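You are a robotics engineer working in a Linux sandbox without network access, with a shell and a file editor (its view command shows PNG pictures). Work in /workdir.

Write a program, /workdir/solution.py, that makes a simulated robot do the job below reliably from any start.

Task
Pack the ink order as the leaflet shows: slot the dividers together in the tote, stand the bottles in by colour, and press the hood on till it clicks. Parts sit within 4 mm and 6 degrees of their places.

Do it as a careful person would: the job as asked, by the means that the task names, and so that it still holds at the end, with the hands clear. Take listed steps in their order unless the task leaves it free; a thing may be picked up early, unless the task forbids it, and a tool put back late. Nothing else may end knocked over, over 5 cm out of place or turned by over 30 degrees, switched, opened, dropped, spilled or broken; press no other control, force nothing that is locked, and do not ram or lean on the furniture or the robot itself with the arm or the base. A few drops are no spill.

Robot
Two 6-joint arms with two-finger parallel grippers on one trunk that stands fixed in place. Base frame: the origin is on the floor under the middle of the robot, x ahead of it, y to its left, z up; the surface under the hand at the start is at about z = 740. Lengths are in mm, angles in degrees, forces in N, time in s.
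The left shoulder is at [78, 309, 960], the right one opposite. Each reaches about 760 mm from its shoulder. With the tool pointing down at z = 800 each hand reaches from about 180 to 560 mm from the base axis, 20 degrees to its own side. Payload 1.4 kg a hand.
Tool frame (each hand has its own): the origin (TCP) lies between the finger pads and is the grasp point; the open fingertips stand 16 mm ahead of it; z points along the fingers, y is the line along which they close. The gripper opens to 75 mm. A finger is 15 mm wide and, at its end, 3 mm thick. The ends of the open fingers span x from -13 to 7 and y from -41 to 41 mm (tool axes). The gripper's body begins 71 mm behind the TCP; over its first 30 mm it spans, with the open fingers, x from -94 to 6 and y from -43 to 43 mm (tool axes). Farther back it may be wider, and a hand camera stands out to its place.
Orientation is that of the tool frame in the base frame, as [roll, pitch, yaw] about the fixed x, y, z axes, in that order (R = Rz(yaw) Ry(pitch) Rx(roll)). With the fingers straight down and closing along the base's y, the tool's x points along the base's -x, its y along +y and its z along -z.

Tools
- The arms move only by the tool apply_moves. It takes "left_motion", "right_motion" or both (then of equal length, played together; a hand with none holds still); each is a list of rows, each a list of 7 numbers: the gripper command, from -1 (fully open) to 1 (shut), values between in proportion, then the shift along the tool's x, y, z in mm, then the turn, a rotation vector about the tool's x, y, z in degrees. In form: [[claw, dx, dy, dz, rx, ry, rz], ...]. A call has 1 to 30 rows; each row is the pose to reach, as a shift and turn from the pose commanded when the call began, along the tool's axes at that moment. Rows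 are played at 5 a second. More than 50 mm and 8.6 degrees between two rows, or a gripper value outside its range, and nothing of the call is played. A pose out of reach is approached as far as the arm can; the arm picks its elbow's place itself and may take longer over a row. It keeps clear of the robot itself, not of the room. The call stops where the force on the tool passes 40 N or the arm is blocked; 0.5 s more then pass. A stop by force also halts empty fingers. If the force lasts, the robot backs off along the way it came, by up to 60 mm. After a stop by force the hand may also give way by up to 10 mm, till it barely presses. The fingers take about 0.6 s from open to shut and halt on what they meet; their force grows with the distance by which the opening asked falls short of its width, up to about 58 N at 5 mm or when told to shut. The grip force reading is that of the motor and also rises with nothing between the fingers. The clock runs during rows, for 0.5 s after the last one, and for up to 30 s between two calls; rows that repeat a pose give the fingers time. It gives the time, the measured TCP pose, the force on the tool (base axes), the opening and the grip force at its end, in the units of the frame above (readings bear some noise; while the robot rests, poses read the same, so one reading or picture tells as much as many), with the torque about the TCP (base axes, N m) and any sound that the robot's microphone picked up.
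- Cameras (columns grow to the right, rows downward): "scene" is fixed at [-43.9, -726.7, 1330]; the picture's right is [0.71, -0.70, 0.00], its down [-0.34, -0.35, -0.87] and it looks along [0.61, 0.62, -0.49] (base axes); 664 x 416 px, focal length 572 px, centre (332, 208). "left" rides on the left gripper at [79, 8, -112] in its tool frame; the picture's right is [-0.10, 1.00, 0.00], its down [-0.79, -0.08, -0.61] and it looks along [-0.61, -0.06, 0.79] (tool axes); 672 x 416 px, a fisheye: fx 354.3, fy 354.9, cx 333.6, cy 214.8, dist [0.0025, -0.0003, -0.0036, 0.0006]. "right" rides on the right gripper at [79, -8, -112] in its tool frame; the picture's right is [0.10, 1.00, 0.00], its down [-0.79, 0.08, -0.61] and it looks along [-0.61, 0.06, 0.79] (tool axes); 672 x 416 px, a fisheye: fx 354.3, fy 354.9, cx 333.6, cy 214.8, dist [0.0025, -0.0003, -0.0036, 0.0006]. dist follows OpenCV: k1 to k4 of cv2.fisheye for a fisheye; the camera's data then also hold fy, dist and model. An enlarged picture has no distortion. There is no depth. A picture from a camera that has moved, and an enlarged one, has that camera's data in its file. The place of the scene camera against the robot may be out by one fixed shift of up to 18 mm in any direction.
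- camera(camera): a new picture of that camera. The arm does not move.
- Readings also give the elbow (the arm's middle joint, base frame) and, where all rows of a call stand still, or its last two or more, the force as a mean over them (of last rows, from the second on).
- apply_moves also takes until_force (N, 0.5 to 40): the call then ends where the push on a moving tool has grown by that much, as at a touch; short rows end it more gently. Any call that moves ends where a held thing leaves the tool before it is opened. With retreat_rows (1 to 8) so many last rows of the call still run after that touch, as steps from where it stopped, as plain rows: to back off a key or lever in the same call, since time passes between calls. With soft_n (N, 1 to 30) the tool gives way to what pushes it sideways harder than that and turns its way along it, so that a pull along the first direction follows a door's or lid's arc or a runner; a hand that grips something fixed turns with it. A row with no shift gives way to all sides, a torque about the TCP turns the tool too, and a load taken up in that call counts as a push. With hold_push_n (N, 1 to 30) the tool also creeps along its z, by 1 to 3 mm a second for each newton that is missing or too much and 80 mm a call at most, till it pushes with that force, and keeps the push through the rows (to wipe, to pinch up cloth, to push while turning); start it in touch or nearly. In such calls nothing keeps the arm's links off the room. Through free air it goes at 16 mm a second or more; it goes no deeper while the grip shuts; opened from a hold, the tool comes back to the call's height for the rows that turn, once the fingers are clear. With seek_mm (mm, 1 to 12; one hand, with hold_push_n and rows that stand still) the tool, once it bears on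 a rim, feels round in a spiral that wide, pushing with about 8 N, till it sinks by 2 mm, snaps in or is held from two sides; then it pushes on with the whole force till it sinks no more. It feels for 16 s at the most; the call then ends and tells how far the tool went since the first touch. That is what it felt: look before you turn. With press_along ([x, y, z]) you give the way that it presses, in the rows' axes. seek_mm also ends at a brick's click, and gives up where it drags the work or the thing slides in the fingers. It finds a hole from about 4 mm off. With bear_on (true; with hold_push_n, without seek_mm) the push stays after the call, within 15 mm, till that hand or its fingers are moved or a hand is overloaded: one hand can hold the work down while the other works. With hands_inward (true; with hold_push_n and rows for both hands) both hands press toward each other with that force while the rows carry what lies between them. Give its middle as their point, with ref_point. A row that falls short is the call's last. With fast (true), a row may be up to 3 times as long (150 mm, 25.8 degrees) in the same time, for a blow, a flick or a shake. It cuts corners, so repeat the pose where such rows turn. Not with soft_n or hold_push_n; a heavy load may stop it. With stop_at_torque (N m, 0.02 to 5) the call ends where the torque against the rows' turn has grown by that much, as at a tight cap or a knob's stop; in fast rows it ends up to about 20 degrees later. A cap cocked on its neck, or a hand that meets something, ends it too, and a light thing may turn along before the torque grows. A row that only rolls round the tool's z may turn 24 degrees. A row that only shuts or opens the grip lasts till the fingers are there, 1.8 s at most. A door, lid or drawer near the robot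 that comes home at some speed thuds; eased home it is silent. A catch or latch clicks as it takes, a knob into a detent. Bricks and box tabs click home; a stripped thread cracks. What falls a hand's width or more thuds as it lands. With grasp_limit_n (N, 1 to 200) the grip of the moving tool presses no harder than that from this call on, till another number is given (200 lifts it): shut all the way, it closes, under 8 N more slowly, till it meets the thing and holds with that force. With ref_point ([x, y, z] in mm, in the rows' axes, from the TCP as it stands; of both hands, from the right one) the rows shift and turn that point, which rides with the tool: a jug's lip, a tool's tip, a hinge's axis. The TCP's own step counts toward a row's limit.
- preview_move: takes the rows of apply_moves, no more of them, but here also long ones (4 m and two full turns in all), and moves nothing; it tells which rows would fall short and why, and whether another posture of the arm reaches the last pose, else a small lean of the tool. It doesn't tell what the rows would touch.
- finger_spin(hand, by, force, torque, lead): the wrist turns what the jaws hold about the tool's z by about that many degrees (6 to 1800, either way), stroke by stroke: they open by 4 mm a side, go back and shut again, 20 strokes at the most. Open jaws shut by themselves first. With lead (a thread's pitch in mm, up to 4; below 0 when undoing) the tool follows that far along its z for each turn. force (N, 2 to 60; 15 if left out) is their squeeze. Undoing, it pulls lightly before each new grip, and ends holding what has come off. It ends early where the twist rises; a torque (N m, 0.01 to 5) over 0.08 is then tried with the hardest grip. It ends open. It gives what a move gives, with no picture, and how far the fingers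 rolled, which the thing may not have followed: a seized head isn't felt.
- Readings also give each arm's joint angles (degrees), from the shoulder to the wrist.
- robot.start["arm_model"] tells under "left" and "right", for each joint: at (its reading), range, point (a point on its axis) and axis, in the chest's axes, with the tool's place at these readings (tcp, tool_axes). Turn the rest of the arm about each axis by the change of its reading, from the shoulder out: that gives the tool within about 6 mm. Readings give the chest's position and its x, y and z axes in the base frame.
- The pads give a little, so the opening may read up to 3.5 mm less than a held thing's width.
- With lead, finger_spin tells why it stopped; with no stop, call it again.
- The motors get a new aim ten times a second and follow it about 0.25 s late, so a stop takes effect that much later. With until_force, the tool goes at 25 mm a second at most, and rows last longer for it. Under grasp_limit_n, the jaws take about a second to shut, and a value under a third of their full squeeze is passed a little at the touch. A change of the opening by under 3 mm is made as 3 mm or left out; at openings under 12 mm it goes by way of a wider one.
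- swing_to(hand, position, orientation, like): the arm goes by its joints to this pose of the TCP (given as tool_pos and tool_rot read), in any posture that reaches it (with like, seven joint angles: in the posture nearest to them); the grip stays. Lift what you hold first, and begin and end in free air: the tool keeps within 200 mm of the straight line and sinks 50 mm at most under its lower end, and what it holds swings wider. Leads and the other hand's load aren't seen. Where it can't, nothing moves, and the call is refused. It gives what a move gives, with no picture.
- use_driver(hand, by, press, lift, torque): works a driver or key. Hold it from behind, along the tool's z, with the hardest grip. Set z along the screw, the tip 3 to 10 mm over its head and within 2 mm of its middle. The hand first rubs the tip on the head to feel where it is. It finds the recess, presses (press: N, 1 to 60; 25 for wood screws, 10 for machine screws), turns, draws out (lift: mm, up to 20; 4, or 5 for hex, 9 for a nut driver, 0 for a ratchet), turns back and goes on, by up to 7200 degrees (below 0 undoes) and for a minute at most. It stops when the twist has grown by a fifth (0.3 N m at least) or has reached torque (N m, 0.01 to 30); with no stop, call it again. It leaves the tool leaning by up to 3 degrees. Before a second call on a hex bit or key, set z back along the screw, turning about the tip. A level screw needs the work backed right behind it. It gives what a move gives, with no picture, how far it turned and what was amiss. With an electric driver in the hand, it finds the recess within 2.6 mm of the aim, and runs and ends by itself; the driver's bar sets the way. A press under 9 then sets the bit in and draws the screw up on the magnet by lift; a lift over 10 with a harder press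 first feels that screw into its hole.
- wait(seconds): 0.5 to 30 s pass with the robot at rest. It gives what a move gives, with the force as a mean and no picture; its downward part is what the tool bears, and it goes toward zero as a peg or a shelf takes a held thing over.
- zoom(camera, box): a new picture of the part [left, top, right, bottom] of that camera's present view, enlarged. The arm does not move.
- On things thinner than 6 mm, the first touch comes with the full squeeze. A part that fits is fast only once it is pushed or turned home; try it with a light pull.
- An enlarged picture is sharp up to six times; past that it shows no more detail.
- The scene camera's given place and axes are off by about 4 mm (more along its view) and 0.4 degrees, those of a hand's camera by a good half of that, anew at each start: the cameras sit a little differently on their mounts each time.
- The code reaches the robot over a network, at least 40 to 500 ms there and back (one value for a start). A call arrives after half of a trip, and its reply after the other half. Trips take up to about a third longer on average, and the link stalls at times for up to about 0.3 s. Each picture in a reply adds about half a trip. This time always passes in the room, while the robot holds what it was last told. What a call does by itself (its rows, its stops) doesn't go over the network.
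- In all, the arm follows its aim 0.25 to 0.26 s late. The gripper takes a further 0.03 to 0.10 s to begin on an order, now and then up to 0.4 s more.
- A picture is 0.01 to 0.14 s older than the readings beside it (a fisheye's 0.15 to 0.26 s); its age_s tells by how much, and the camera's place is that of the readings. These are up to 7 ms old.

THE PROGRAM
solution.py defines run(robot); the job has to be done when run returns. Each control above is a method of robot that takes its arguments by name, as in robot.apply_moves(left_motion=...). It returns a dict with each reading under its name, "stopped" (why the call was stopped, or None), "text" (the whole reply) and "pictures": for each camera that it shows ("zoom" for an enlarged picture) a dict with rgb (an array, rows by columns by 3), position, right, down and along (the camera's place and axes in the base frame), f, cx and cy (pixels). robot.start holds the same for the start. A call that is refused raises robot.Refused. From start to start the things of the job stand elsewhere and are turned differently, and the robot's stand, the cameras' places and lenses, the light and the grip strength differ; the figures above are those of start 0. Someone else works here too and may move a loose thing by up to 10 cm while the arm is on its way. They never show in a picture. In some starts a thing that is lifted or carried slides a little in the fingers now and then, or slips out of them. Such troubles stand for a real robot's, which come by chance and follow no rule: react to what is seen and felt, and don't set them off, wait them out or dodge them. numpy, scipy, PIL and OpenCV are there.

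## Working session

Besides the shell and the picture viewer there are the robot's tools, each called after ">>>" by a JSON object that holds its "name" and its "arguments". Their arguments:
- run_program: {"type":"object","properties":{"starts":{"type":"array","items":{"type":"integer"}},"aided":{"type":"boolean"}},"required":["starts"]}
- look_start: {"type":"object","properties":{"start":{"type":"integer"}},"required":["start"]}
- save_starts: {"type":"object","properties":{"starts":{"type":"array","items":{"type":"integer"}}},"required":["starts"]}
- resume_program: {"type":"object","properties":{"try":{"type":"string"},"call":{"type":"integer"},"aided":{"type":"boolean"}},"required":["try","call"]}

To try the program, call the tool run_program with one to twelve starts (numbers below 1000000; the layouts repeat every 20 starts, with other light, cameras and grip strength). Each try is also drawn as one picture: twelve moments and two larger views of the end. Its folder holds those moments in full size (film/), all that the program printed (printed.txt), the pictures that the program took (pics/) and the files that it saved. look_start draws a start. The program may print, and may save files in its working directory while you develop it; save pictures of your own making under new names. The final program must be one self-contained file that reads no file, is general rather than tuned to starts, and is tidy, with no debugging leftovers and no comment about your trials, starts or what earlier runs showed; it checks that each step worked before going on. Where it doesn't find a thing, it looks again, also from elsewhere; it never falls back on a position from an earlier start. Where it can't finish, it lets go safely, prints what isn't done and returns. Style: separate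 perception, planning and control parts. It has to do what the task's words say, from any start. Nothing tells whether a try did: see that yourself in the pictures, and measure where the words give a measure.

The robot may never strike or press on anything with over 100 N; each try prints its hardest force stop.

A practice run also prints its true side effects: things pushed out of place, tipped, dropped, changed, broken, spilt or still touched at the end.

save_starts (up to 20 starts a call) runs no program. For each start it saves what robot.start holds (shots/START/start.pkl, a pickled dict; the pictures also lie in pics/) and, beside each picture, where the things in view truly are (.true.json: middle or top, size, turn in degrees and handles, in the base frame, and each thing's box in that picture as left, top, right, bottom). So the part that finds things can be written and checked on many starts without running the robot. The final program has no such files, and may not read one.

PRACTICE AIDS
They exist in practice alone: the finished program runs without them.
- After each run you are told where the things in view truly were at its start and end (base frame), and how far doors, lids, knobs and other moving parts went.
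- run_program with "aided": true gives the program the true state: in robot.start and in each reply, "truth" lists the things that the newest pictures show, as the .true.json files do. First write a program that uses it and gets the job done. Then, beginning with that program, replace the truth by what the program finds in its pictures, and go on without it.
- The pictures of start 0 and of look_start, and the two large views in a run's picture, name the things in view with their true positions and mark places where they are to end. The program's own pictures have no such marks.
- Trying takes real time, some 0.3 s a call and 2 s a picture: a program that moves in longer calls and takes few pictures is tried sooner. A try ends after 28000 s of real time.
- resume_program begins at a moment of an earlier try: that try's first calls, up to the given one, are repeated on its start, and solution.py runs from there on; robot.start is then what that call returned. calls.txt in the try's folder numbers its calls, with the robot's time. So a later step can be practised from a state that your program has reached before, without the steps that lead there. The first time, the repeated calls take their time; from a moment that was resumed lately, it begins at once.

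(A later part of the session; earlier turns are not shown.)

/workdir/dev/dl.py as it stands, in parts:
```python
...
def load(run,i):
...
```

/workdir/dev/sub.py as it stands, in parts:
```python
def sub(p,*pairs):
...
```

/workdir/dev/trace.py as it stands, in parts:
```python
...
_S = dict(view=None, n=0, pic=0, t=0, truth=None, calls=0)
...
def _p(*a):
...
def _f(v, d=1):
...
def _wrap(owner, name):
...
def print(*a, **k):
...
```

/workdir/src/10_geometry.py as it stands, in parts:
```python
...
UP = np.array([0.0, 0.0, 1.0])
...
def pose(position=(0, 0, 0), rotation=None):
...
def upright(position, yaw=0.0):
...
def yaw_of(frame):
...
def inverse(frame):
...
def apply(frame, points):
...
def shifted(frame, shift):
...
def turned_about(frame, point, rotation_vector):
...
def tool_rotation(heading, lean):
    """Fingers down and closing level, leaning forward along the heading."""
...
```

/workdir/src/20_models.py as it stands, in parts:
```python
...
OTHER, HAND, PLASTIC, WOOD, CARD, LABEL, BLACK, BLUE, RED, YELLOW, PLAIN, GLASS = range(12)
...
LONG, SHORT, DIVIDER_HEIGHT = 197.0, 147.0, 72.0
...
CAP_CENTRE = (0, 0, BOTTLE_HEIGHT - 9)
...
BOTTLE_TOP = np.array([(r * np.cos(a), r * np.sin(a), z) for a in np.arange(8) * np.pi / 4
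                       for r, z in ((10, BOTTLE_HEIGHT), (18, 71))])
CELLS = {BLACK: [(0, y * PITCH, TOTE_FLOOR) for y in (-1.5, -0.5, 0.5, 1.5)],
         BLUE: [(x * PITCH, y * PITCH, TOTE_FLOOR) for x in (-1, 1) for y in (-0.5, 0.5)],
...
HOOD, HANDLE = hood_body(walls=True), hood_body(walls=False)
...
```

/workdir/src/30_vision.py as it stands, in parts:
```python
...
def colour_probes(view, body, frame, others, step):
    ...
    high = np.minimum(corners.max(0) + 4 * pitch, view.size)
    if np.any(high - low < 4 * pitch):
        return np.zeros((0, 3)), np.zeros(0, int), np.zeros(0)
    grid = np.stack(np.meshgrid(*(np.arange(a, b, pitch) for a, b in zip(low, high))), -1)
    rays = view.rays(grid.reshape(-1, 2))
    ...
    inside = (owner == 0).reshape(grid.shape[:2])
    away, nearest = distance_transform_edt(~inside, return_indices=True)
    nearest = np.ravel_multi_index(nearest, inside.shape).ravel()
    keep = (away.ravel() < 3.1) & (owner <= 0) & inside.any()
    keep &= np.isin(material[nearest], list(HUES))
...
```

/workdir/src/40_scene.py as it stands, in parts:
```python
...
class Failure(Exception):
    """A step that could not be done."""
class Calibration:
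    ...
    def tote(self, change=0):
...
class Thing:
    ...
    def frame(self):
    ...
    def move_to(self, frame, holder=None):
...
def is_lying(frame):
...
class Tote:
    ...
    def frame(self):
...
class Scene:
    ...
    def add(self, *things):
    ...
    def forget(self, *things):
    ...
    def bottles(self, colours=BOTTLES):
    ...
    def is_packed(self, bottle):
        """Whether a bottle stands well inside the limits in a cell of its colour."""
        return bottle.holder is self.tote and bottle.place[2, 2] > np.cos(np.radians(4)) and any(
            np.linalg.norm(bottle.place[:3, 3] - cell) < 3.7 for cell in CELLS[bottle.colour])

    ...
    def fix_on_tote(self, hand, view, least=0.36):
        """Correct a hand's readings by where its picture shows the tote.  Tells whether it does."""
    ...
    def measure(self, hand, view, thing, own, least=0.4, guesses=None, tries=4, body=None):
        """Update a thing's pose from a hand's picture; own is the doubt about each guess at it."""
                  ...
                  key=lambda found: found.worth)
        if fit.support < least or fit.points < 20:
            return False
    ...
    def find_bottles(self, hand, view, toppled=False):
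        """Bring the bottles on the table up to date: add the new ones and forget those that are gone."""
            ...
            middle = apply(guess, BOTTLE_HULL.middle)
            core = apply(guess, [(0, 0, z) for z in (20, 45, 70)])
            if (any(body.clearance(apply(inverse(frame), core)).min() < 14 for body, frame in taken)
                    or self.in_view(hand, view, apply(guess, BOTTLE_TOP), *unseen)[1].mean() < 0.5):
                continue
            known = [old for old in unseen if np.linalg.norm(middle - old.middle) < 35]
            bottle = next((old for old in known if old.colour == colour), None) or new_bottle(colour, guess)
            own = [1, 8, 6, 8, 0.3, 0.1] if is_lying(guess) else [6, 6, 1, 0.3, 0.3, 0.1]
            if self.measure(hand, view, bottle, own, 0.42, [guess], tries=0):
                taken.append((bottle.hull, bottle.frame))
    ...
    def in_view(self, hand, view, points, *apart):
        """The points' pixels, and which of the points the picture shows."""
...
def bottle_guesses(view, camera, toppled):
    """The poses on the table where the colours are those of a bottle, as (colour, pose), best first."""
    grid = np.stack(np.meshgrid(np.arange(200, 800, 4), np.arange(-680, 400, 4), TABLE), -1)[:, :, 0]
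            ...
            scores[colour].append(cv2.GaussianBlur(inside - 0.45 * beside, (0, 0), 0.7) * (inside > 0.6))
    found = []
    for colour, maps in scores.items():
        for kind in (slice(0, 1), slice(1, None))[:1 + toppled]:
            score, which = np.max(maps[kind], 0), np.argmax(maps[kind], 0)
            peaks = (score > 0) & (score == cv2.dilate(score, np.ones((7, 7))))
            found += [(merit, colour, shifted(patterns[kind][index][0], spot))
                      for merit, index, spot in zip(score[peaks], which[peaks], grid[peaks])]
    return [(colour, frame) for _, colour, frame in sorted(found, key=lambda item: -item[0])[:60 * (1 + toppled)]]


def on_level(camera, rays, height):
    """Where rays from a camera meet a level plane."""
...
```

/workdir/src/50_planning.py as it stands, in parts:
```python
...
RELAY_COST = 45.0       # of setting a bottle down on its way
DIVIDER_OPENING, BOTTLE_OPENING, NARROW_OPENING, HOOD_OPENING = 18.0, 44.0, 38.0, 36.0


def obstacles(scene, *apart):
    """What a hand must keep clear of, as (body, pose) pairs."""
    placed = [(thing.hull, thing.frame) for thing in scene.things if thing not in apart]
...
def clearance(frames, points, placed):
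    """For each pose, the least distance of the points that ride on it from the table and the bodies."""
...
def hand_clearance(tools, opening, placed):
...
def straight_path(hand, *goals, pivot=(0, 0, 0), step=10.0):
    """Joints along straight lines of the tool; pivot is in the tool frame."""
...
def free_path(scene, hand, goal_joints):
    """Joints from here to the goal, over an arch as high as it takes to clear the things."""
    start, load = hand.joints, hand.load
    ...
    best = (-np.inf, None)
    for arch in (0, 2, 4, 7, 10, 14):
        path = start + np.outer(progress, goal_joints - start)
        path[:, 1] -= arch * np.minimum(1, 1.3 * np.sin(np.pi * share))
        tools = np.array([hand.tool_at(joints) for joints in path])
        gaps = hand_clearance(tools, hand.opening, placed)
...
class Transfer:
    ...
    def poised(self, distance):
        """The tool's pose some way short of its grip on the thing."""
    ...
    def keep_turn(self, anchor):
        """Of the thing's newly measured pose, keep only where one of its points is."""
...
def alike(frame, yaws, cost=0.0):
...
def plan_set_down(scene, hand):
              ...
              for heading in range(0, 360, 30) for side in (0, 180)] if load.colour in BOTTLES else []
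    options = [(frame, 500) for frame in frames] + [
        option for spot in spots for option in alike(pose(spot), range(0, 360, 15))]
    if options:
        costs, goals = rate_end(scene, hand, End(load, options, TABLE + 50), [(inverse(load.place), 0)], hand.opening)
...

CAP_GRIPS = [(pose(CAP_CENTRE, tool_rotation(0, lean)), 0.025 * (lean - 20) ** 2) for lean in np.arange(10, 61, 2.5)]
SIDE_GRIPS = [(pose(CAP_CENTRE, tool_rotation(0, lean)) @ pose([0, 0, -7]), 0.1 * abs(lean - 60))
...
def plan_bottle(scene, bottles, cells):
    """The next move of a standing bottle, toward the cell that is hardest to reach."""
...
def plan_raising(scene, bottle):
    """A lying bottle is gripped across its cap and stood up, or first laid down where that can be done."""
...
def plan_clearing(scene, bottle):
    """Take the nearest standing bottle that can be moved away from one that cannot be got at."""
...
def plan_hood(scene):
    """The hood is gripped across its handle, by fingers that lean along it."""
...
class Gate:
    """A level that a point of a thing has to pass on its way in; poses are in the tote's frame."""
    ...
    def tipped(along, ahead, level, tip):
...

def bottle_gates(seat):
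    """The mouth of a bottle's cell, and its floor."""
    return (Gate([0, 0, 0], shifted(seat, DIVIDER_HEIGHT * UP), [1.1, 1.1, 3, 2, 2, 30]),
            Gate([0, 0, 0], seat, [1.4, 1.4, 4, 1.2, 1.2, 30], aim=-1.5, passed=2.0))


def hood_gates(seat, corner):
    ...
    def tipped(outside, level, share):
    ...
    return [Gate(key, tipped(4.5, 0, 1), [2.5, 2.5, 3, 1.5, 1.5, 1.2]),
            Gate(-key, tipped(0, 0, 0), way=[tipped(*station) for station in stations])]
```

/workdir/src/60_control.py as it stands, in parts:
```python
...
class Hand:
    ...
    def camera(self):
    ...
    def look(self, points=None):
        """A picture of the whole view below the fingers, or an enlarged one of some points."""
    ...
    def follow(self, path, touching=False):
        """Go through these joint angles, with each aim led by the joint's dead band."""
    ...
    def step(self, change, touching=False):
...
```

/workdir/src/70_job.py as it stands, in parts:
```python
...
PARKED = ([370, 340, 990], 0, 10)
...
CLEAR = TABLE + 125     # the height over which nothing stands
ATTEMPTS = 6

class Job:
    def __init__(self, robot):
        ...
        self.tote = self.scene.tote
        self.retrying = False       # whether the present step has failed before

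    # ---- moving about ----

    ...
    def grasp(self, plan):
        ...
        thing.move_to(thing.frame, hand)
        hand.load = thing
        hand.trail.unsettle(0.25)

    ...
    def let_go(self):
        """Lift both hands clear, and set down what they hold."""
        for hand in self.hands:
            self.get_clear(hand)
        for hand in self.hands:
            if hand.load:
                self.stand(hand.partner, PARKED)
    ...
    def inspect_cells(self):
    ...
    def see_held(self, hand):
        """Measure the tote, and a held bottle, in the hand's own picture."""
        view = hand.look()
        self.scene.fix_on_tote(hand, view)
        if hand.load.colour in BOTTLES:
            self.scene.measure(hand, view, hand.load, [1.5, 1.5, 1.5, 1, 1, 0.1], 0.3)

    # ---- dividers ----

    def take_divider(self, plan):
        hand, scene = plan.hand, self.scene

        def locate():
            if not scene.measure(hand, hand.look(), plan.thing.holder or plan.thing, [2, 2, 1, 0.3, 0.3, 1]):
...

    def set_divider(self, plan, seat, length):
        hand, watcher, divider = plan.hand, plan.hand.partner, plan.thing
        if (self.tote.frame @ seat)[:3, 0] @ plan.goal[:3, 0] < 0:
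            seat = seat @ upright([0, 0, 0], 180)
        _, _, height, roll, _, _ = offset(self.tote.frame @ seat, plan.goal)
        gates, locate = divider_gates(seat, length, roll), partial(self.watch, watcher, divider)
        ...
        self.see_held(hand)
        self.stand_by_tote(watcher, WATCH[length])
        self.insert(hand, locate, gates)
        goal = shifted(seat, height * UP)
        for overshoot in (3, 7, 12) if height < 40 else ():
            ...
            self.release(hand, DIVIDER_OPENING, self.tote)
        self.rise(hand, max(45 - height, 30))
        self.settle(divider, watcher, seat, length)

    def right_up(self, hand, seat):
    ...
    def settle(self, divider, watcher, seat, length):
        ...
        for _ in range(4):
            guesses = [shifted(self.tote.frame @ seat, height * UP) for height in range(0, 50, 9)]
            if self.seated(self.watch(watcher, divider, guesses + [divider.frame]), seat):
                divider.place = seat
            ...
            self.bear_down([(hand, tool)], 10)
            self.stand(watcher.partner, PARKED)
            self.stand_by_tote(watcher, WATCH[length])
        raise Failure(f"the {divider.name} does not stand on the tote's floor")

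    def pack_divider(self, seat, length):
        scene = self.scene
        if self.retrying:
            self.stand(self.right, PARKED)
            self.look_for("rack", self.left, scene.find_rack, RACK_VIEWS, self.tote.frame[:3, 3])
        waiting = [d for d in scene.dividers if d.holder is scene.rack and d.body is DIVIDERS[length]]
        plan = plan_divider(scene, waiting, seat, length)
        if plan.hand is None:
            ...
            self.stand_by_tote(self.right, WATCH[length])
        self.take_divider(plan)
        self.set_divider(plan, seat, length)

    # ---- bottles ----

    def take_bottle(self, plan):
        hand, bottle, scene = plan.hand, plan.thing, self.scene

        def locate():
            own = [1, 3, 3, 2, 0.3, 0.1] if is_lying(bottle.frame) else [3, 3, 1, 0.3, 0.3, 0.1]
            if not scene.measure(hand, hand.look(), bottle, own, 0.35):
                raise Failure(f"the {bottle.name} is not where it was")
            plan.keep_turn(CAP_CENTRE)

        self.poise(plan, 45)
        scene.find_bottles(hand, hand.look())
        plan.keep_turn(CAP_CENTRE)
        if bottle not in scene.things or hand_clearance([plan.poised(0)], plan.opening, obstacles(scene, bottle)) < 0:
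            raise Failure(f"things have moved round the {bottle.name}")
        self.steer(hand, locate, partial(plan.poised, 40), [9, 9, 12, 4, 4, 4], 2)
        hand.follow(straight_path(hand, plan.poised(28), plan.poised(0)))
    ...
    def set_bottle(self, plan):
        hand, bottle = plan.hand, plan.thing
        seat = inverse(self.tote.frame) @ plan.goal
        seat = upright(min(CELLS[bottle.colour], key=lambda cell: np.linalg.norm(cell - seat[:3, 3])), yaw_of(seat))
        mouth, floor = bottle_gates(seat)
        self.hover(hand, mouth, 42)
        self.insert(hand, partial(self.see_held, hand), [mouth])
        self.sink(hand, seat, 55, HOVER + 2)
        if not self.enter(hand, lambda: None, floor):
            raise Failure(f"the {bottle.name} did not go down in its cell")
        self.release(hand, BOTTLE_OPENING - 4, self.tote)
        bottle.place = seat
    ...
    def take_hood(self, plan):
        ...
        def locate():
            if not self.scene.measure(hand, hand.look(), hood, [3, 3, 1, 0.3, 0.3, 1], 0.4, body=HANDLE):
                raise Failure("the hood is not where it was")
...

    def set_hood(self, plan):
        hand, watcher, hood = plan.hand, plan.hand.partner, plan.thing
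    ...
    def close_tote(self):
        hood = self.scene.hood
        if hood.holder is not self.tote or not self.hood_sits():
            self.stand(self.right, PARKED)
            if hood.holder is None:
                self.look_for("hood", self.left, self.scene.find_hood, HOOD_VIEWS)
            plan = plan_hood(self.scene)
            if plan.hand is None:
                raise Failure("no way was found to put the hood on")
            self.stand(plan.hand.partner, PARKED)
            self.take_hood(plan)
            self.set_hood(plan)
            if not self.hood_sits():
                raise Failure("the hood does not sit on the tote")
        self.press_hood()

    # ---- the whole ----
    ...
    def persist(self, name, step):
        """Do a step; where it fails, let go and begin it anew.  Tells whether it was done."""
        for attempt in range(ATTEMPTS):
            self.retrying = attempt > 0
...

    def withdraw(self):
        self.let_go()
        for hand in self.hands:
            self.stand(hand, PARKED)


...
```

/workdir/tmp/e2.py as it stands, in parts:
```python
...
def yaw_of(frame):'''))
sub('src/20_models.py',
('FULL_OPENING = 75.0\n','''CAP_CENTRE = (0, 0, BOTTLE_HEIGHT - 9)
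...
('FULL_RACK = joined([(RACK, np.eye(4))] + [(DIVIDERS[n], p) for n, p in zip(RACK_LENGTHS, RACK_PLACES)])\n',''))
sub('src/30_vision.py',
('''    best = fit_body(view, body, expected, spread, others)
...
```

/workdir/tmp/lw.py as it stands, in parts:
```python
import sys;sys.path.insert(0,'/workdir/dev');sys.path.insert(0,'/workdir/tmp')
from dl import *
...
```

View /workdir/tmp/a.png

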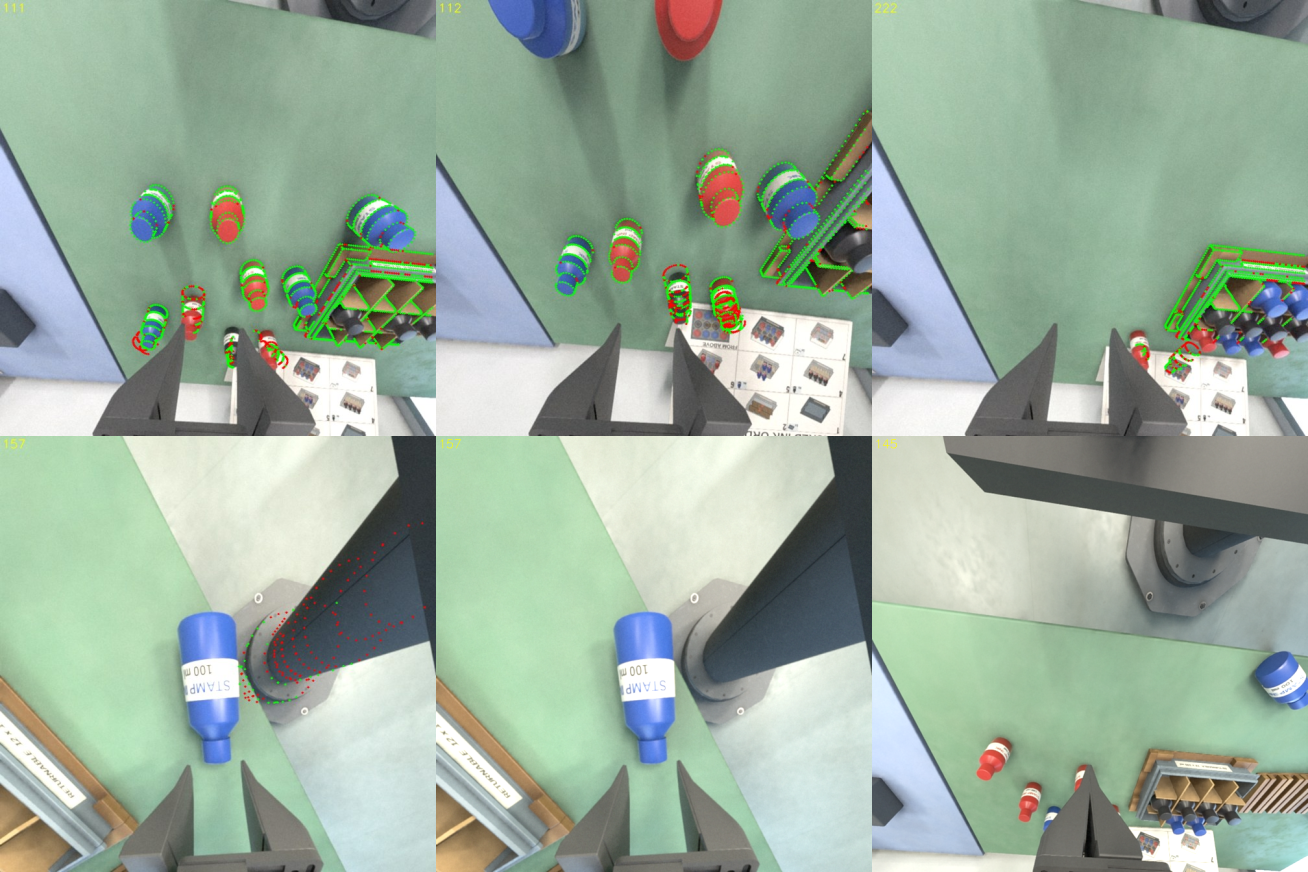

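```bash
cd /workdir; python dev/ov.py 024_start30 3 0.6 230 231 r231; awk '/== set_bottle blue/{c++} c==3' runs/024_start28/log.txt | sed '/== take_bottle/,$d' | sed 's/lag\[[^]]*\]//' | grep -v "look " | cut -c1-170 | head -60; grep "  packed" runs/024_start28/log.txt | tail -1
```

```text
== set_bottle blue bottle call 302 t 544
    play right c303 t550 n30 dq[50.51 -12.45 20.27 -7.20 -4.91 -8.13]  b42 z215.1 F[1 0 -0] w24.8 
      fit tote s0.54 n984 d[-1.2 2.5 -0.6 -0.0 -0.1 0.1] 0.2s
      fit bottle s0.67 n116 d[-0.5 -4.6 0.9 0.2 -1.0 -0.4] 0.0s
  gate[0 0 0] land[-12.5 -8.4 41.7 0.5 3.9 -0.7]
    play right c305 t554 n7 dq[-0.07 4.61 -0.10 -1.82 -3.71 -4.29]  b42 z177.2 F[1 -0 -1] w24.8 
   step want[-0.00 4.43 -0.00 -2.13 -3.92 -4.61] got[-0.07 4.61 -0.10 -1.82 -3.71 -4.29]
      fit tote s0.52 n961 d[1.4 -0.2 1.0 0.0 -0.3 -0.1] 0.2s
      fit bottle s0.66 n117 d[-0.2 -0.0 0.6 0.1 -0.2 -0.0] 0.0s
  gate[0 0 0] land[-1.6 -0.8 3.5 1.3 1.7 4.7]
    play right c307 t557 n11 dq[0.05 -0.05 -0.05 0.33 -2.72 -6.89]  b42 z176.4 F[-1 -1 -1] w24.8 
   step want[-0.00 -0.00 -0.00 -0.00 -2.95 -7.21] got[0.05 -0.05 -0.05 0.33 -2.72 -6.89]
      fit tote s0.53 n883 d[0.8 -1.1 0.1 -0.1 -0.5 -0.1] 0.2s
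      fit bottle s0.64 n112 d[-0.1 0.0 0.2 0.1 -0.1 -0.0] 0.0s
  gate[0 0 0] land[-0.9 0.1 4.0 0.4 1.2 12.0]
    play right c309 t560 n3 dq[0.07 1.02 -0.07 0.06 0.01 0.03]  b42 z167.2 F[-2 -2 -1] w24.8 
   step want[0.00 1.24 0.00 0.00 0.00 0.00] got[0.07 1.02 -0.07 0.06 0.01 0.03]
      fit tote s0.54 n920 d[-0.1 -0.5 -0.5 0.0 -0.3 -0.0] 0.2s
      fit bottle s0.64 n108 d[-0.2 -0.0 0.1 -0.1 0.1 -0.0] 0.0s
  gate[0 0 0] land[-0.8 -0.1 -4.8 0.1 1.4 12.1]
  enter True
    play right c311 t566 n23 dq[1.12 -1.84 17.43 -18.50 6.17 11.46]  b60 z108.1 F[1 0 -1] w24.8 
  gate[0 0 0] land[-4.5 1.9 8.2 0.2 1.1 0.2]
    play right c312 t567 n3 dq[0.01 0.75 -0.18 -0.65 -0.13 -0.78]  b60 z103.3 F[1 1 -0] w24.8 
   step want[-0.00 0.38 -0.00 -0.87 -0.00 -0.86] got[0.01 0.75 -0.18 -0.65 -0.13 -0.78]
  gate[0 0 0] land[-0.2 0.9 3.4 -0.1 0.5 1.0]
    play right c313 t568 n2 dq[-0.01 0.27 0.04 -0.01 0.01 -0.01]  b60 z100.7 F[0 -1 0] w24.8 
   step want[0.00 0.55 0.00 0.00 0.00 0.00] got[-0.01 0.27 0.04 -0.01 0.01 -0.01]
  gate[0 0 0] land[-0.4 0.8 0.8 -0.1 0.5 1.0]
  enter True
    play right c314 t570 n2 dq[0.00 0.03 -0.06 0.03 0.00 0.00]  b60 z100.7 F[-0 -1 -1] w39.8 
    play right c315 t572 n6 dq[-0.05 -2.02 -7.04 8.47 -0.25 -0.04]  b53 z147.3 F[0 1 -1] w39.8 
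== set_bottle done: blue bottle in tote frame [-50.0 25.0 7.6 0.0 0.0 39.1] base [487.5 14.4 747.6]
!! Setback with the blue bottles: a blue bottle was not found. call 315 t 572
== let_go call 315 t 572
== inspect_cells call 315 t 572
    play right c316 t575 n13 dq[-13.20 -12.88 -3.48 25.25 3.45 6.81]  b49 z243.5 F[-1 -1 -1] w39.8 
      fit tote s0.65 n988 d[-1.8 -2.2 -4.3 -0.3 -0.1 -0.3] 0.2s
      fit bottle s0.58 n46 d[-0.1 -0.7 -0.1 0.0 -0.0 -0.0] 0.0s
      fit bottle s0.61 n48 d[0.1 -0.1 -0.1 0.0 -0.0 0.0] 0.0s
      fit bottle s0.66 n54 d[0.0 -0.0 -0.1 0.0 0.0 0.0] 0.0s
      fit bottle s0.66 n45 d[-0.1 0.7 -0.2 -0.0 0.0 0.0] 0.0s
      fit bottle s0.41 n63 d[-2.7 -0.9 -1.0 -0.0 -0.1 0.0] 0.0s
      fit bottle s0.63 n41 d[-2.3 -0.9 -1.1 0.1 0.0 -0.0] 0.0s
      fit bottle s0.57 n31 d[-0.9 -1.0 -0.7 0.1 0.0 -0.0] 0.0s
  packed bla[-0.5 0.5 -0.2] bla[-0.0 0.5 -0.2] bla[-0.8 -1.0 -0.3] bla[-0.2 -1.7 -0.4] blu[-1.2 -2.2 -1.1] blu[-0.3 -1.3 -0.7] blu[-1.5 -2.4 -1.0]
== survey_bottles call 317 t 575
    play right c318 t580 n16 dq[-29.99 -16.47 18.22 4.92 -2.33 -9.11]  b67 z262.4 F[2 -0 0] w39.8 
      fit tote s0.67 n836 d[-7.0 1.4 -5.4 -0.9 -0.0 0.3] 0.5s
      fit bottle s0.29 n113 d[-0.2 2.2 8.0 -0.5 0.1 -0.0] 0.0s
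      fit bottle s0.33 n34 d[-1.3 -2.6 10.4 0.8 0.1 -0.0] 0.0s
      fit bottle s0.18 n36 d[-0.5 -3.6 3.9 -1.7 0.0 -0.0] 0.0s
      fit bottle s0.23 n39 d[0.6 7.3 -4.0 -4.3 -0.0 0.0] 0.0s
      fit bottle s0.30 n99 d[-0.5 -2.3 9.8 -3.4 0.0 0.0] 0.0s
      fit bottle s0.35 n114 d[-0.2 -0.6 -2.4 1.3 -0.0 0.0] 0.0s
      fit bottle s0.73 n161 d[3.9 4.7 -2.6 0.2 -0.3 0.1] 0.0s
      fit bottle s0.75 n129 d[5.7 2.7 -2.7 0.2 -0.3 0.1] 0.0s
      fit bottle s0.76 n157 d[5.2 -0.2 -3.7 0.1 -0.3 0.1] 0.0s
      fit bottle s0.76 n113 d[3.8 3.9 -2.1 0.3 -0.0 0.1] 0.0s
      fit bottle s0.00 n5 d[0.0 0.0 0.0 0.0 0.0 0.0] 0.0s
  packed bla[-0.2 0.7 -0.3] bla[0.0 1.1 -0.6] bla[-0.5 -0.8 -0.6] bla[0.1 -1.5 -0.6] blu[-1.0 -1.9 -1.5] blu[-0.1 -1.3 -1.2] blu[-1.2 -2.2 -1.2] blu[-1.1 -1.5 -0.6] red[0.0 0.0 0.0] red[-0.8 -1.3 -0.8] red[0.0 0.0 0.0] red[0.8 -0.3 -0.1]
```

View /workdir/tmp/a.png

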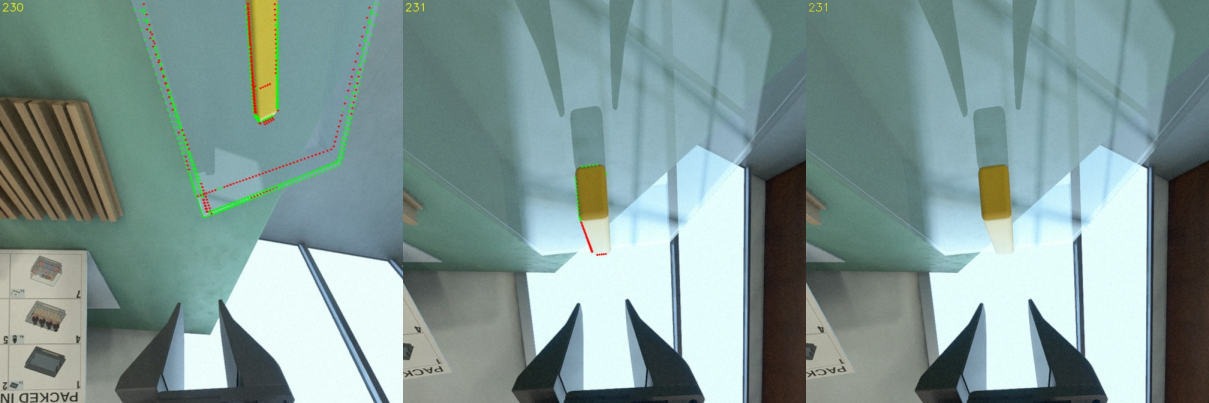

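```bash
cd /workdir; rm -rf tmp/src_024; cp -r src tmp/src_024; cat dev/sub.py; sed -n '1425,1447p' runs/024_start26/log.txt | sed 's/lag\[[^]]*\]//' | cut -c1-330; cat tmp/f3.py
```

```text
def sub(p,*pairs):
    p='/workdir/'+p;s=open(p).read()
    for a,b in pairs:
        assert a in s,(p,a)
        assert s.count(a)==1,('multiple',p,a)
        s=s.replace(a,b)
    open(p,'w').write(s)
      fit bottle s0.65 n118 d[-1.0 -1.2 0.8 -0.7 -0.4 -0.1] 0.0s
    play right c350 t772 n14 dq[-0.33 4.09 0.91 -5.10 0.24 1.15]  b82 z95.2 F[-0 -0 4] w24.6 
    play right c351 t774 n2 dq[0.08 -0.01 -0.06 0.07 -0.01 -0.02]  b82 z95.5 F[0 0 -1] w39.6 
    play right c352 t776 n7 dq[-0.07 -4.42 -7.00 11.12 0.01 0.03]  b75 z153.4 F[0 1 -1] w39.6 
 plan plan_raising none
 plan plan_raising none
 plan plan_clearing blue bottle right g0 lean20 cost0 from[416 -239] to[360 -308 740] tilt0
== take_bottle blue bottle call 352 t 776
    play right c353 t787 n19 dq[-37.12 -12.97 21.54 -4.20 1.95 2.29]  b97 z136.2 F[1 1 -0] w43.8 
    look right pic153 f301
      fit bottle s0.67 n138 d[4.0 1.3 -5.7 -0.4 0.1 0.1] 0.0s
      fit bottle s0.52 n128 d[-0.7 4.2 -4.4 -0.3 -0.0 0.2] 0.0s
  bottles bla~[543 -257] red[474 -504] blu[328 -375] bla~[574 -287] red[362 -85] red[361 -474] red[362 27] blu[564 -505] blu[416 -238] blu[327 -164] 13
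    look right pic154 f301
      fit bottle s0.65 n138 d[0.0 -0.7 -0.2 -0.5 0.0 0.0] 0.0s
  steer True left[4.3 1.4 8.2 -0.7 0.6 -0.3]
    play right c356 t790 n7 dq[-0.04 5.36 5.19 -9.99 -1.00 -0.57]  b102 z87.2 F[0 -1 -0] w43.8 
    look right pic155 f301
      fit bottle s0.63 n130 d[-0.5 0.7 0.9 -0.4 -0.4 0.1] 0.0s
  steer True left[1.6 0.2 -0.9 0.4 0.1 0.3]
    play right c358 t792 n2 dq[-0.05 -0.28 -0.44 -0.08 0.08 0.01]  b101 z91.3 F[-1 0 -1] w24.3 stopped in row 1 (right hand): the force on the tool passed its limit at 40 N (the readings are from after the stop); the commanded pose is now the measured one
    play right c359 t796 n13 dq[-0.03 -8.26 -16.23 25.69 -0.02 -0.02]  b85 z201.7 F[0 0 -2] w24.6 
== take_bottle done: blue bottle in tote frame [-130.0 -182.7 105.5 -0.1 1.2 9.6] base [408.3 -238.2 845.5]
from lw import *
for s in range(int(sys.argv[1]),20,2):
    job,sc=world(s);out=[];t=time.process_time()
    for seat,L in DIVIDER_SEATS:
        p=plan_divider(sc,[d for d in sc.dividers if d.holder is sc.rack and d.body is DIVIDERS[L]],seat,L)
        if p.hand is None: out.append('NONE');continue
        out.append(f"{p.hand.side[0]}c{p.cost:.0f}");p.thing.move_to(sc.tote.frame@seat,sc.tote)
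    out.append('|')
    for c in CELLS:
        for k in range(9):
            if all(map(sc.is_packed,sc.bottles([c]))): break
            try: p=job.next_bottle_move(c)
            except Failure as e: out.append('NONE');break
            cell=p.goal[2,3]>742
            out.append(f"{p.hand.side[0]}{lean(p):.0f}c{p.cost:.0f}"+('' if cell else '>'))
            p.thing.move_to(p.goal,sc.tote if cell else None)
    p=plan_hood(sc);out.append(f"| {p.hand and p.hand.side[0]}{lean(p):.0f}")
    sc.hood.move_to(p.goal,sc.tote);posts=[]
    for hand,y in ((job.left,78),(job.right,-78)):
        posts.append(plan_press(sc,[hand],apply(sc.tote.frame,[0,y,116.7]),[(hand_body(0),t) for _,t in posts]))
        T=posts[-1][1];out.append(f"l{angle_between(T[:3,2],-UP):.0f}h{np.degrees(np.arctan2(T[1,2],T[0,2])):.0f}")
    out.append('gap%.0f'%(hand_clearance([posts[1][1]],0,[(hand_body(0),posts[0][1])])[0]))
    print(s,*out,'%.0fs'%(time.process_time()-t),flush=True)
```

```bash
cd /workdir; cat > tmp/e1.py <<'EOF'
import sys;sys.path.insert(0,'/workdir/dev')
from sub import sub
sub('src/30_vision.py',
("""    if np.any(high - low < 4 * pitch):
        return np.zeros((0, 3)), np.zeros(0, int), np.zeros(0)
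""","""    nothing = np.zeros((0, 3)), np.zeros(0, int), np.zeros(0)
    if np.any(high - low < 4 * pitch):
        return nothing
"""),
("""    away, nearest = distance_transform_edt""","""    if not inside.any():
        return nothing
    away, nearest = distance_transform_edt"""),
(""" & (owner <= 0) & inside.any()""",""" & (owner <= 0)"""))
sub('src/50_planning.py',
("""DIVIDER_OPENING, BOTTLE_OPENING, NARROW_OPENING, HOOD_OPENING = 18.0, 44.0, 38.0, 36.0
""","""DIVIDER_OPENING, BOTTLE_OPENING, NARROW_OPENING, HOOD_OPENING = 18.0, 44.0, 38.0, 36.0
# Changes of the joints that arch a path upward and tuck it in toward the shoulder, the smallest first.
DETOURS = sorted((np.array([0, -arch - tuck, 1.8 * tuck, -0.8 * tuck, 0, 0])
                  for tuck in (0, 6, 12, 20, 30) for arch in (0, 2, 4, 7, 10, 14)), key=lambda change: -change[1])
"""),
('''over an arch as high as it takes to clear the things."""''','''by the least detour that clears the things."""'''),
("""    for arch in (0, 2, 4, 7, 10, 14):
        path = start + np.outer(progress, goal_joints - start)
        path[:, 1] -= arch * np.minimum(1, 1.3 * np.sin(np.pi * share))
""","""    direct = start + np.outer(progress, goal_joints - start)
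    for detour in DETOURS:
        path = direct + np.outer(np.minimum(1, 1.3 * np.sin(np.pi * share)), detour)
        if hand.linkage.room(path).min() < min(hand.linkage.room(direct).min(), 0):
            continue
"""),
("""    options = [(frame, 500) for frame in frames] + [
        option for spot in spots for option in alike(pose(spot), range(0, 360, 15))]
""","""    options = [(frame, 500) for frame in frames] + [option for spot in spots for option in alike(
        pose(spot), range(0, 360, 15), 0.1 * np.linalg.norm(spot - load.middle))]
"""),
("""CAP_GRIPS = [(pose(CAP_CENTRE, tool_rotation(0, lean)), 0.025 * (lean - 20) ** 2) for lean in np.arange(10, 61, 2.5)]""",
"""CAP_GRIPS = [(pose(CAP_CENTRE + 3 * UP, tool_rotation(0, lean)), 0.025 * (lean - 20) ** 2)
             for lean in np.arange(10, 61, 2.5)]"""),
("""Gate([0, 0, 0], seat, [1.4, 1.4, 4, 1.2, 1.2, 30], aim=-1.5, passed=2.0))""",
 """Gate([0, 0, 0], seat, [1.0, 1.0, 4, 1.2, 1.2, 30], aim=-1.0, passed=3.0))"""),
("""way=[tipped(*station) for station in stations])]""","""way=[tipped(*station) for station in stations], passed=-6.0)]"""))

sub('src/40_scene.py',
('''        """Whether a bottle stands well inside the limits in a cell of its colour."""
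        return bottle.holder is self.tote and bottle.place[2, 2] > np.cos(np.radians(4)) and any(
            np.linalg.norm(bottle.place[:3, 3] - cell) < 3.7 for cell in CELLS[bottle.colour])''',
'''        """Whether a bottle stands on the floor of a cell of its colour."""
        return bottle.holder is self.tote and bottle.place[2, 2] > np.cos(np.radians(5)) and any(
            np.abs(bottle.place[:3, 3] - cell).max() < 6 for cell in CELLS[bottle.colour])'''),
("""        if fit.support < least or fit.points < 20:""","""        if fit.support < least or fit.points < 15:"""),
("""            core = apply(guess, [(0, 0, z) for z in (20, 45, 70)])
            if (any(body.clearance(apply(inverse(frame), core)).min() < 14 for body, frame in taken)
                    or self.in_view(hand, view, apply(guess, BOTTLE_TOP), *unseen)[1].mean() < 0.5):
                continue
""","""            core = apply(guess, [(0, 0, z) for z in (20, 45, 70)])
            marks, share = (BOTTLE_FLANKS, 0.65) if is_lying(guess) else (BOTTLE_TOP, 0.6)
            if (any(body.clearance(apply(inverse(frame), core)).min() < 14 for body, frame in taken)
                    or self.in_view(hand, view, apply(guess, marks), *unseen)[1].mean() < share):
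                continue
"""),
("""            if self.measure(hand, view, bottle, own, 0.42, [guess], tries=0):""","""            if self.measure(hand, view, bottle, own, 0.5, [guess], tries=0):"""),
("""    found = []
    for colour, maps in scores.items():
        for kind in (slice(0, 1), slice(1, None))[:1 + toppled]:
            score, which = np.max(maps[kind], 0), np.argmax(maps[kind], 0)
            peaks = (score > 0) & (score == cv2.dilate(score, np.ones((7, 7))))
            found += [(merit, colour, shifted(patterns[kind][index][0], spot))
                      for merit, index, spot in zip(score[peaks], which[peaks], grid[peaks])]
    return [(colour, frame) for _, colour, frame in sorted(found, key=lambda item: -item[0])[:60 * (1 + toppled)]]
""","""    for kind in (slice(0, 1), slice(1, None))[:1 + toppled]:
        found = []
        for colour, maps in scores.items():
            score, which = np.max(maps[kind], 0), np.argmax(maps[kind], 0)
            peaks = (score > 0) & (score == cv2.dilate(score, np.ones((7, 7))))
            found += [(merit, colour, shifted(patterns[kind][index][0], spot))
                      for merit, index, spot in zip(score[peaks], which[peaks], grid[peaks])]
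        yield from (item[1:] for item in sorted(found, key=lambda item: -item[0])[:60])
"""),
('''as (colour, pose), best first."""''','''as (colour, pose), standing ones first."""'''))
sub('src/20_models.py',
("""CELLS = {BLACK""","""BOTTLE_FLANKS = np.array([(0, s * y, z) for s in (-1, 0, 1)
                          for y, z in ((18, 4), (18, 25), (18, 45), (18, 66), (10, 84), (10, 99))])
CELLS = {BLACK"""))

sub('src/70_job.py',
("""        self.retrying = False       # whether the present step has failed before
""","""        self.retrying = False       # whether the present step has failed before
        self.plan = None            # the transfer that it last took in hand
"""),
("""        hand.load = thing
""","""        hand.load, self.plan = thing, plan
"""),
("""        for hand in self.hands:
            self.get_clear(hand)
        for hand in self.hands:
            if hand.load:""","""        for hand in self.hands:
            if hand.load:"""),
('''"""Lift both hands clear, and set down what they hold."""''','''"""Set down what the hands hold."""'''),
("""    def set_divider(self, plan, seat, length):
        hand, watcher, divider = plan.hand, plan.hand.partner, plan.thing
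        if (self.tote.frame @ seat)[:3, 0] @ plan.goal[:3, 0] < 0:
            seat = seat @ upright([0, 0, 0], 180)
""","""    def set_divider(self, plan, seat, length):
        hand, watcher, divider = plan.hand, plan.hand.partner, plan.thing
"""),
("""        self.rise(hand, max(45 - height, 30))
        self.settle(divider, watcher, seat, length)
""","""        self.rise(hand, max(45 - height, 30))
"""),
("""            guesses = [shifted(self.tote.frame @ seat, height * UP) for height in range(0, 50, 9)]
""","""            self.stand_by_tote(watcher, WATCH[length])
            guesses = [shifted(self.tote.frame @ seat, height * UP) for height in range(0, 50, 9)]
"""),
("""            self.stand(watcher.partner, PARKED)
            self.stand_by_tote(watcher, WATCH[length])
        raise""","""            self.stand(watcher.partner, PARKED)
        raise"""),
("""    def pack_divider(self, seat, length):
        scene = self.scene
        if self.retrying:
""","""    def trace_divider(self, divider, seat, length):
        \"\"\"A divider that has slipped is in its guides in the tote, or back in the rack.\"\"\"
        self.stand(self.left, PARKED)
        self.stand_by_tote(self.right, WATCH[length])
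        view = self.right.look()
        self.scene.fix_on_tote(self.right, view)
        guesses = [shifted(self.tote.frame @ seat, height * UP) for height in range(0, 50, 9)]
        if self.scene.measure(self.right, view, divider, [3, 3, 4, 3, 3, 2], 0.45, guesses, 0):
            divider.move_to(divider.frame, self.tote)
            self.scene.add(divider)
        else:
            divider.move_to(self.plan.source, self.scene.rack)

    def fetch_divider(self, seat, length):
        scene = self.scene
        if self.retrying:
"""),
("""        self.take_divider(plan)
        self.set_divider(plan, seat, length)
""","""        self.take_divider(plan)

    def pack_divider(self, seat, length):
        if self.plan and self.plan.thing.holder is None:
            self.trace_divider(self.plan.thing, seat, length)
        if not self.plan or self.plan.thing.holder is self.scene.rack:
            self.fetch_divider(seat, length)
        plan = self.plan
        if (self.tote.frame @ seat)[:3, 0] @ plan.goal[:3, 0] < 0:
            seat = seat @ upright([0, 0, 0], 180)
        if plan.hand.load:
            self.set_divider(plan, seat, length)
        self.settle(plan.thing, plan.hand.partner, seat, length)
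"""),
("""            own = [1, 3, 3, 2, 0.3, 0.1] if is_lying(bottle.frame) else [3, 3, 1, 0.3, 0.3, 0.1]
            if not scene.measure(hand, hand.look(), bottle, own, 0.35):
                raise Failure(f"the {bottle.name} is not where it was")
            plan.keep_turn(CAP_CENTRE)

        self.poise(plan, 45)
        scene.find_bottles(hand, hand.look())
        plan.keep_turn(CAP_CENTRE)
        if bottle not in scene.things or hand_clearance([plan.poised(0)], plan.opening, obstacles(scene, bottle)) < 0:
            raise Failure(f"things have moved round the {bottle.name}")
""","""            view = hand.look()
            if bottle.holder is self.tote:
                scene.fix_on_tote(hand, view)
            elif scene.measure(hand, view, bottle, [1, 4, 4, 3, 0.3, 0.1] if is_lying(bottle.frame)
                               else [3, 3, 1, 0.3, 0.3, 0.1], 0.35):
                plan.keep_turn(CAP_CENTRE)
            else:
                raise Failure(f"the {bottle.name} is not where it was")

        self.poise(plan, 45)
"""),
("""        mouth, floor = bottle_gates(seat)
        self.hover(hand, mouth, 42)
        self.insert(hand, partial(self.see_held, hand), [mouth])
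        self.sink(hand, seat, 55, HOVER + 2)
        if not self.enter(hand, lambda: None, floor):
            raise Failure(f"the {bottle.name} did not go down in its cell")
""","""        self.hover(hand, mouth_gate(seat), 42)
        self.insert(hand, locate, [mouth_gate(seat)])
        seat = upright(seat[:3, 3], yaw_of(inverse(self.tote.frame) @ bottle.frame))
        self.sink(hand, seat, 55, HOVER + 2)
        self.insert(hand, locate, [floor_gate(seat)])
"""),
("""        hand, bottle = plan.hand, plan.thing
        seat = inverse""","""        hand, bottle, locate = plan.hand, plan.thing, partial(self.see_held, plan.hand)
        seat = inverse"""),
("""        if self.retrying:
            self.inspect_cells()
        self.stand(self.left, PARKED)
""","""        if self.retrying:
            self.let_go()
            self.inspect_cells()
        self.stand(self.left, PARKED)
"""),
("""[3, 3, 1, 0.3, 0.3, 1], 0.4, body=HANDLE)""","""[3, 3, 1, 0.3, 0.3, 1], 0.25, body=HANDLE)"""),
("""        hood = self.scene.hood
        if hood.holder is not self.tote or not self.hood_sits():
            self.stand(self.right, PARKED)
            if hood.holder is None:
                self.look_for("hood", self.left, self.scene.find_hood, HOOD_VIEWS)
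            plan = plan_hood(self.scene)
            if plan.hand is None:
                raise Failure("no way was found to put the hood on")
            self.stand(plan.hand.partner, PARKED)
            self.take_hood(plan)
            self.set_hood(plan)
            if not self.hood_sits():
                raise Failure("the hood does not sit on the tote")
        self.press_hood()
""","""        hood = self.scene.hood
        if hood.holder is None or hood.holder is self.tote and not self.hood_sits():
            self.fetch_hood()
        if hood.holder in self.hands:
            self.set_hood(self.plan)
            if not self.hood_sits():
                raise Failure("the hood does not sit on the tote")
        self.press_hood()
"""),
("""    def set_hood(self, plan):""","""    def fetch_hood(self):
        self.stand(self.right, PARKED)
        if self.scene.hood.holder is None:
            self.look_for("hood", self.left, self.scene.find_hood, HOOD_VIEWS)
        plan = plan_hood(self.scene)
        if plan.hand is None:
            raise Failure("no way was found to put the hood on")
        self.stand(plan.hand.partner, PARKED)
        self.take_hood(plan)

    def set_hood(self, plan):"""),
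('''        """Do a step; where it fails, let go and begin it anew.  Tells whether it was done."""
''','''        """Do a step; where it fails, lift the hands clear and take it up again.  Tells whether it was done."""
        self.plan = None
'''),
("""                if self.retrying:
                    self.let_go()
                step()""","""                for hand in self.hands if self.retrying else ():
                    self.get_clear(hand)
                step()"""),
("""    def withdraw(self):
        self.let_go()
""","""    def withdraw(self):
        for hand in self.hands:
            self.get_clear(hand)
        self.let_go()
"""),
("ATTEMPTS = 6","ATTEMPTS = 8"))
sub('src/50_planning.py',
('''def bottle_gates(seat):
    """The mouth of a bottle's cell, and its floor."""
    return (Gate([0, 0, 0], shifted(seat, DIVIDER_HEIGHT * UP), [1.1, 1.1, 3, 2, 2, 30]),
            Gate([0, 0, 0], seat, [1.0, 1.0, 4, 1.2, 1.2, 30], aim=-1.0, passed=3.0))
''','''def mouth_gate(seat):
    return Gate([0, 0, 0], shifted(seat, DIVIDER_HEIGHT * UP), [1.1, 1.1, 3, 2, 2, 30])


def floor_gate(seat):
    return Gate([0, 0, 0], seat, [1.0, 1.0, 4, 1.2, 1.2, 30], aim=-1.0, passed=3.0)
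'''))
EOF
python tmp/e1.py
cat >> dev/trace.py <<'EOF'
_SNAP = {}
def _snap(sc):
    c = sc.calibration
    def kind(h): return None if h is None else "tote" if h is sc.tote else "rack" if h is sc.rack else h.side
    return dict(state=c.state.copy(), doubt=c.doubt.copy(), last=dict(c.last),
        hands={k: dict(read=h.read, joints=h.joints, mount=h.mount, opening=h.opening) for k, h in sc.hands.items()},
        things=[(t.name, t.colour, t.place, kind(t.holder), sc.dividers.index(t) if t in sc.dividers else None) for t in sc.things if t is not sc.tote])
@_wrap(Scene, "__init__")
def _(old, self, *a):
    old(self, *a); _S["scene"] = self
@_wrap(Hand, "look")
def _(old, self, *a, **k):
    v = old(self, *a, **k); _SNAP[_S["pic"]] = (self.side, _snap(_S["scene"])); return v
_run2 = run
def run(robot):
    _run2(robot)
    _pk.dump((_SNAP, {k: v for k, v in robot.start.items() if k != "pictures"}, {k: {a: (b[:1, :1] * 0 + np.zeros_like(b) if a == "rgb" else b) for a, b in v.items()} for k, v in robot.start["pictures"].items()}), open("snap.pkl", "wb"))
EOF
cat > dev/drop.py <<'EOF'

# ---- dev: topple bottles by dropping them, then stand them up again ----
def _truth(job):
    r = job.right.robot.camera(camera="scene"); return r.get("truth") or []
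def _run(robot):
    job = Job(robot); sc = job.scene; rng = np.random.default_rng(int(abs(robot.start["left_tool_pos"][0] * 977)) % 100000)
    job.persist("survey", job.survey); job.stand(job.left, PARKED)
    for k in range(3):
        def drop():
            job.let_go()
            cands = [b for b in sc.bottles() if b.holder is None and not is_lying(b.frame)]
            b = cands[rng.integers(len(cands))]
            p = plan_bottle(sc, [b], CELLS[BLACK][:2]); job.stand(p.hand.partner, PARKED); job.take_bottle(p); h = p.hand
            goal = turned_about(shifted(h.frame, [*rng.uniform(-25, 25, 2), rng.uniform(-30, 0)]), h.frame[:3, 3], [*rng.normal(0, 9, 2), 0])
            h.follow(straight_path(h, goal)); job.release(h, 60, None); sc.forget(b); robot.wait(seconds=2); job.get_clear(h)
            _p("!! dropped", b.name, _f(b.frame[:3, 3], 0))
        if not job.persist("drop", drop): break
        def stand_up():
            job.let_go(); job.retrying = True; job.stand(job.left, PARKED); job.survey_bottles()
            for _ in range(8):
                down = [b for b in sc.bottles() if is_lying(b.frame)]
                if not down:
                    if len(sc.bottles()) != 12: raise Failure(f"{len(sc.bottles())} bottles")
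                    return
                plans = itertools.chain((plan_raising(sc, b) for b in down), (plan_clearing(sc, b) for b in down))
                p = next((p for p in plans if p.hand), None)
                if p is None: raise Failure("no plan")
                job.stand(p.hand.partner, PARKED); job.take_bottle(p); job.set_down(p.hand, p.goal)
                if p.thing in down: job.stand(job.left, PARKED); job.survey_bottles()
            raise Failure("too many")
        ok = job.persist("stand up", stand_up); print("round", k, ok)
        if not ok: break
    job.persist("withdraw", job.withdraw)
EOF
./mk.sh dev/trace.py dev/drop.py; export OMP_NUM_THREADS=1; (python tmp/f3.py 0 > tmp/o0 & python tmp/f3.py 1 > tmp/o1; wait); cat tmp/o0 tmp/o1 | cut -c1-220
```

```text
2333 solution.py
0 lc70 lc14 lc33 lc28 lc28 | r43c26 r38c25 r33c24 r28c24 r45c27 r40c36 r28c21 r30c34 r58c78 r35c35 r35c32 r23c25 | l60 l23h-25 l20h25 gap21 6s
2 lc70 lc13 lc33 lc28 lc27 | r43c26 r38c25 r33c24 r28c23 r45c28 r40c36 r28c21 r48c75 r55c77 r35c35 r33c32 r18c26 | l60 l23h-25 l20h25 gap21 6s
4 lc84 lc23 lc56 lc34 lc29 | r35c23 r33c24 r28c23 r23c23 r40c25 r35c34 r23c21 r55c60 r50c44 r33c34 r25c25 r30c27 | l65 l28h-30 l18h20 gap29 6s
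6 lc86 lc24 lc71 lc34 lc29 | r35c23 r33c24 r28c23 r23c23 r40c25 r35c34 r23c21 r23c21 r50c44 r33c34 r20c25 r28c23 | l65 l28h-30 l18h20 gap29 6s
8 lc71 lc13 lc32 lc27 lc27 | r43c26 r38c25 r33c24 r28c24 r45c28 r40c36 r28c21 r30c34 r58c78 r35c35 r35c32 r40c37 | l60 l23h-25 l20h25 gap21 6s
10 lc71 lc15 lc34 lc29 lc28 | r43c26 r38c25 r33c24 r50c54 r45c27 r40c36 r28c21 r38c36 r58c77 r35c34 r35c32 r18c26 | l60 l23h-25 l20h25 gap21 6s
12 lc86 lc24 lc50 lc35 lc29 | r35c23 r33c24 r28c23 r23c24 r40c25 r35c34 r23c21 r43c40 r50c44 r33c34 r20c25 r38c33 | l65 l28h-30 l18h20 gap29 6s
14 lc51 lc8 lc28 lc27 lc20 | r48c30 r43c29 r35c25 r33c24 l38c32 r45c38 r33c22 r50c43 l55c58 r40c36 r40c36 r30c33 | l58 l20h-20 l25h30 gap30 6s
16 lc71 lc13 lc32 lc27 lc27 | r43c26 r38c25 r33c24 r28c24 r45c28 r40c36 r28c21 r30c33 r58c78 r35c35 r35c32 r20c25 | l60 l23h-25 l20h25 gap21 6s
18 lc71 lc14 lc34 lc28 lc28 | r43c26 r38c25 r33c24 r28c23 r45c28 r40c36 r28c22 r43c37 r58c77 r35c35 r35c32 r23c26 | l60 l23h-25 l20h25 gap21 5s
1 lc71 lc14 lc34 lc29 lc28 | r43c26 r38c25 r33c24 r28c23 r45c28 r40c36 r28c21 r20c33 r55c77 r35c35 r33c32 r18c26 | l60 l23h-25 l20h25 gap21 7s
3 lc86 lc24 lc70 lc35 lc29 | r35c23 r33c24 r28c23 r35c26 r40c25 r35c34 r23c21 r23c21 r50c44 r33c34 r20c25 r40c89 | l65 l28h-30 l18h20 gap29 10s
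5 lc71 lc13 lc32 lc27 lc27 | r43c26 r38c25 r33c24 r28c24 r45c28 r40c36 r28c21 r20c33 r55c77 r35c35 r33c32 r18c26 | l60 l23h-25 l20h25 gap21 7s
7 lc71 lc14 lc32 lc27 lc26 | r43c26 r38c26 r33c24 r40c42 r45c27 r40c36 r28c22 r35c35 r58c78 r35c35 r35c32 r43c126 | l60 l23h-25 l20h25 gap21 11s
9 lc70 lc14 lc33 lc28 lc28 | r43c26 r38c25 r33c24 r35c25 r45c28 r40c36 r28c22 r20c33 r55c77 r35c35 r35c32 r18c26 | l60 l23h-25 l20h25 gap21 6s
11 lc85 lc24 lc70 lc34 lc29 | r35c23 r33c24 r28c23 r23c23 r40c25 r35c34 r23c21 r38c37 r50c44 r33c34 r20c25 r28c22 | l65 l28h-30 l18h20 gap29 6s
13 lc97 lc49 rc72 lc43 lc33 | r30c21 r28c23 r23c23 r30c25 r35c23 r33c34 r23c21 r50c42 r43c39 r30c33 r18c24 r30c28 | l70 l33h-35 l15h15 gap30 5s
15 lc70 lc14 lc33 lc28 lc28 | r43c26 r38c25 r33c24 r28c24 r45c28 r40c36 r28c21 r48c43 r55c77 r35c35 r35c32 r38c34 | l60 l23h-25 l20h25 gap21 5s
17 lc70 lc14 lc33 lc28 lc28 | r43c26 r38c25 r33c24 r28c24 r45c28 r40c36 r28c22 r45c39 r55c77 r35c35 r35c32 r18c26 | l60 l23h-25 l20h25 gap21 5s
19 lc138 lc88 rc61 lc40 lc34 | r45c27 r45c31 r38c27 r55c106 r50c35 r45c38 r30c22 r23c1> r58c56 r58c87 r43c36 r38c33 r35c33 | l75 l38h-30 l28h15 gap30 19s
```

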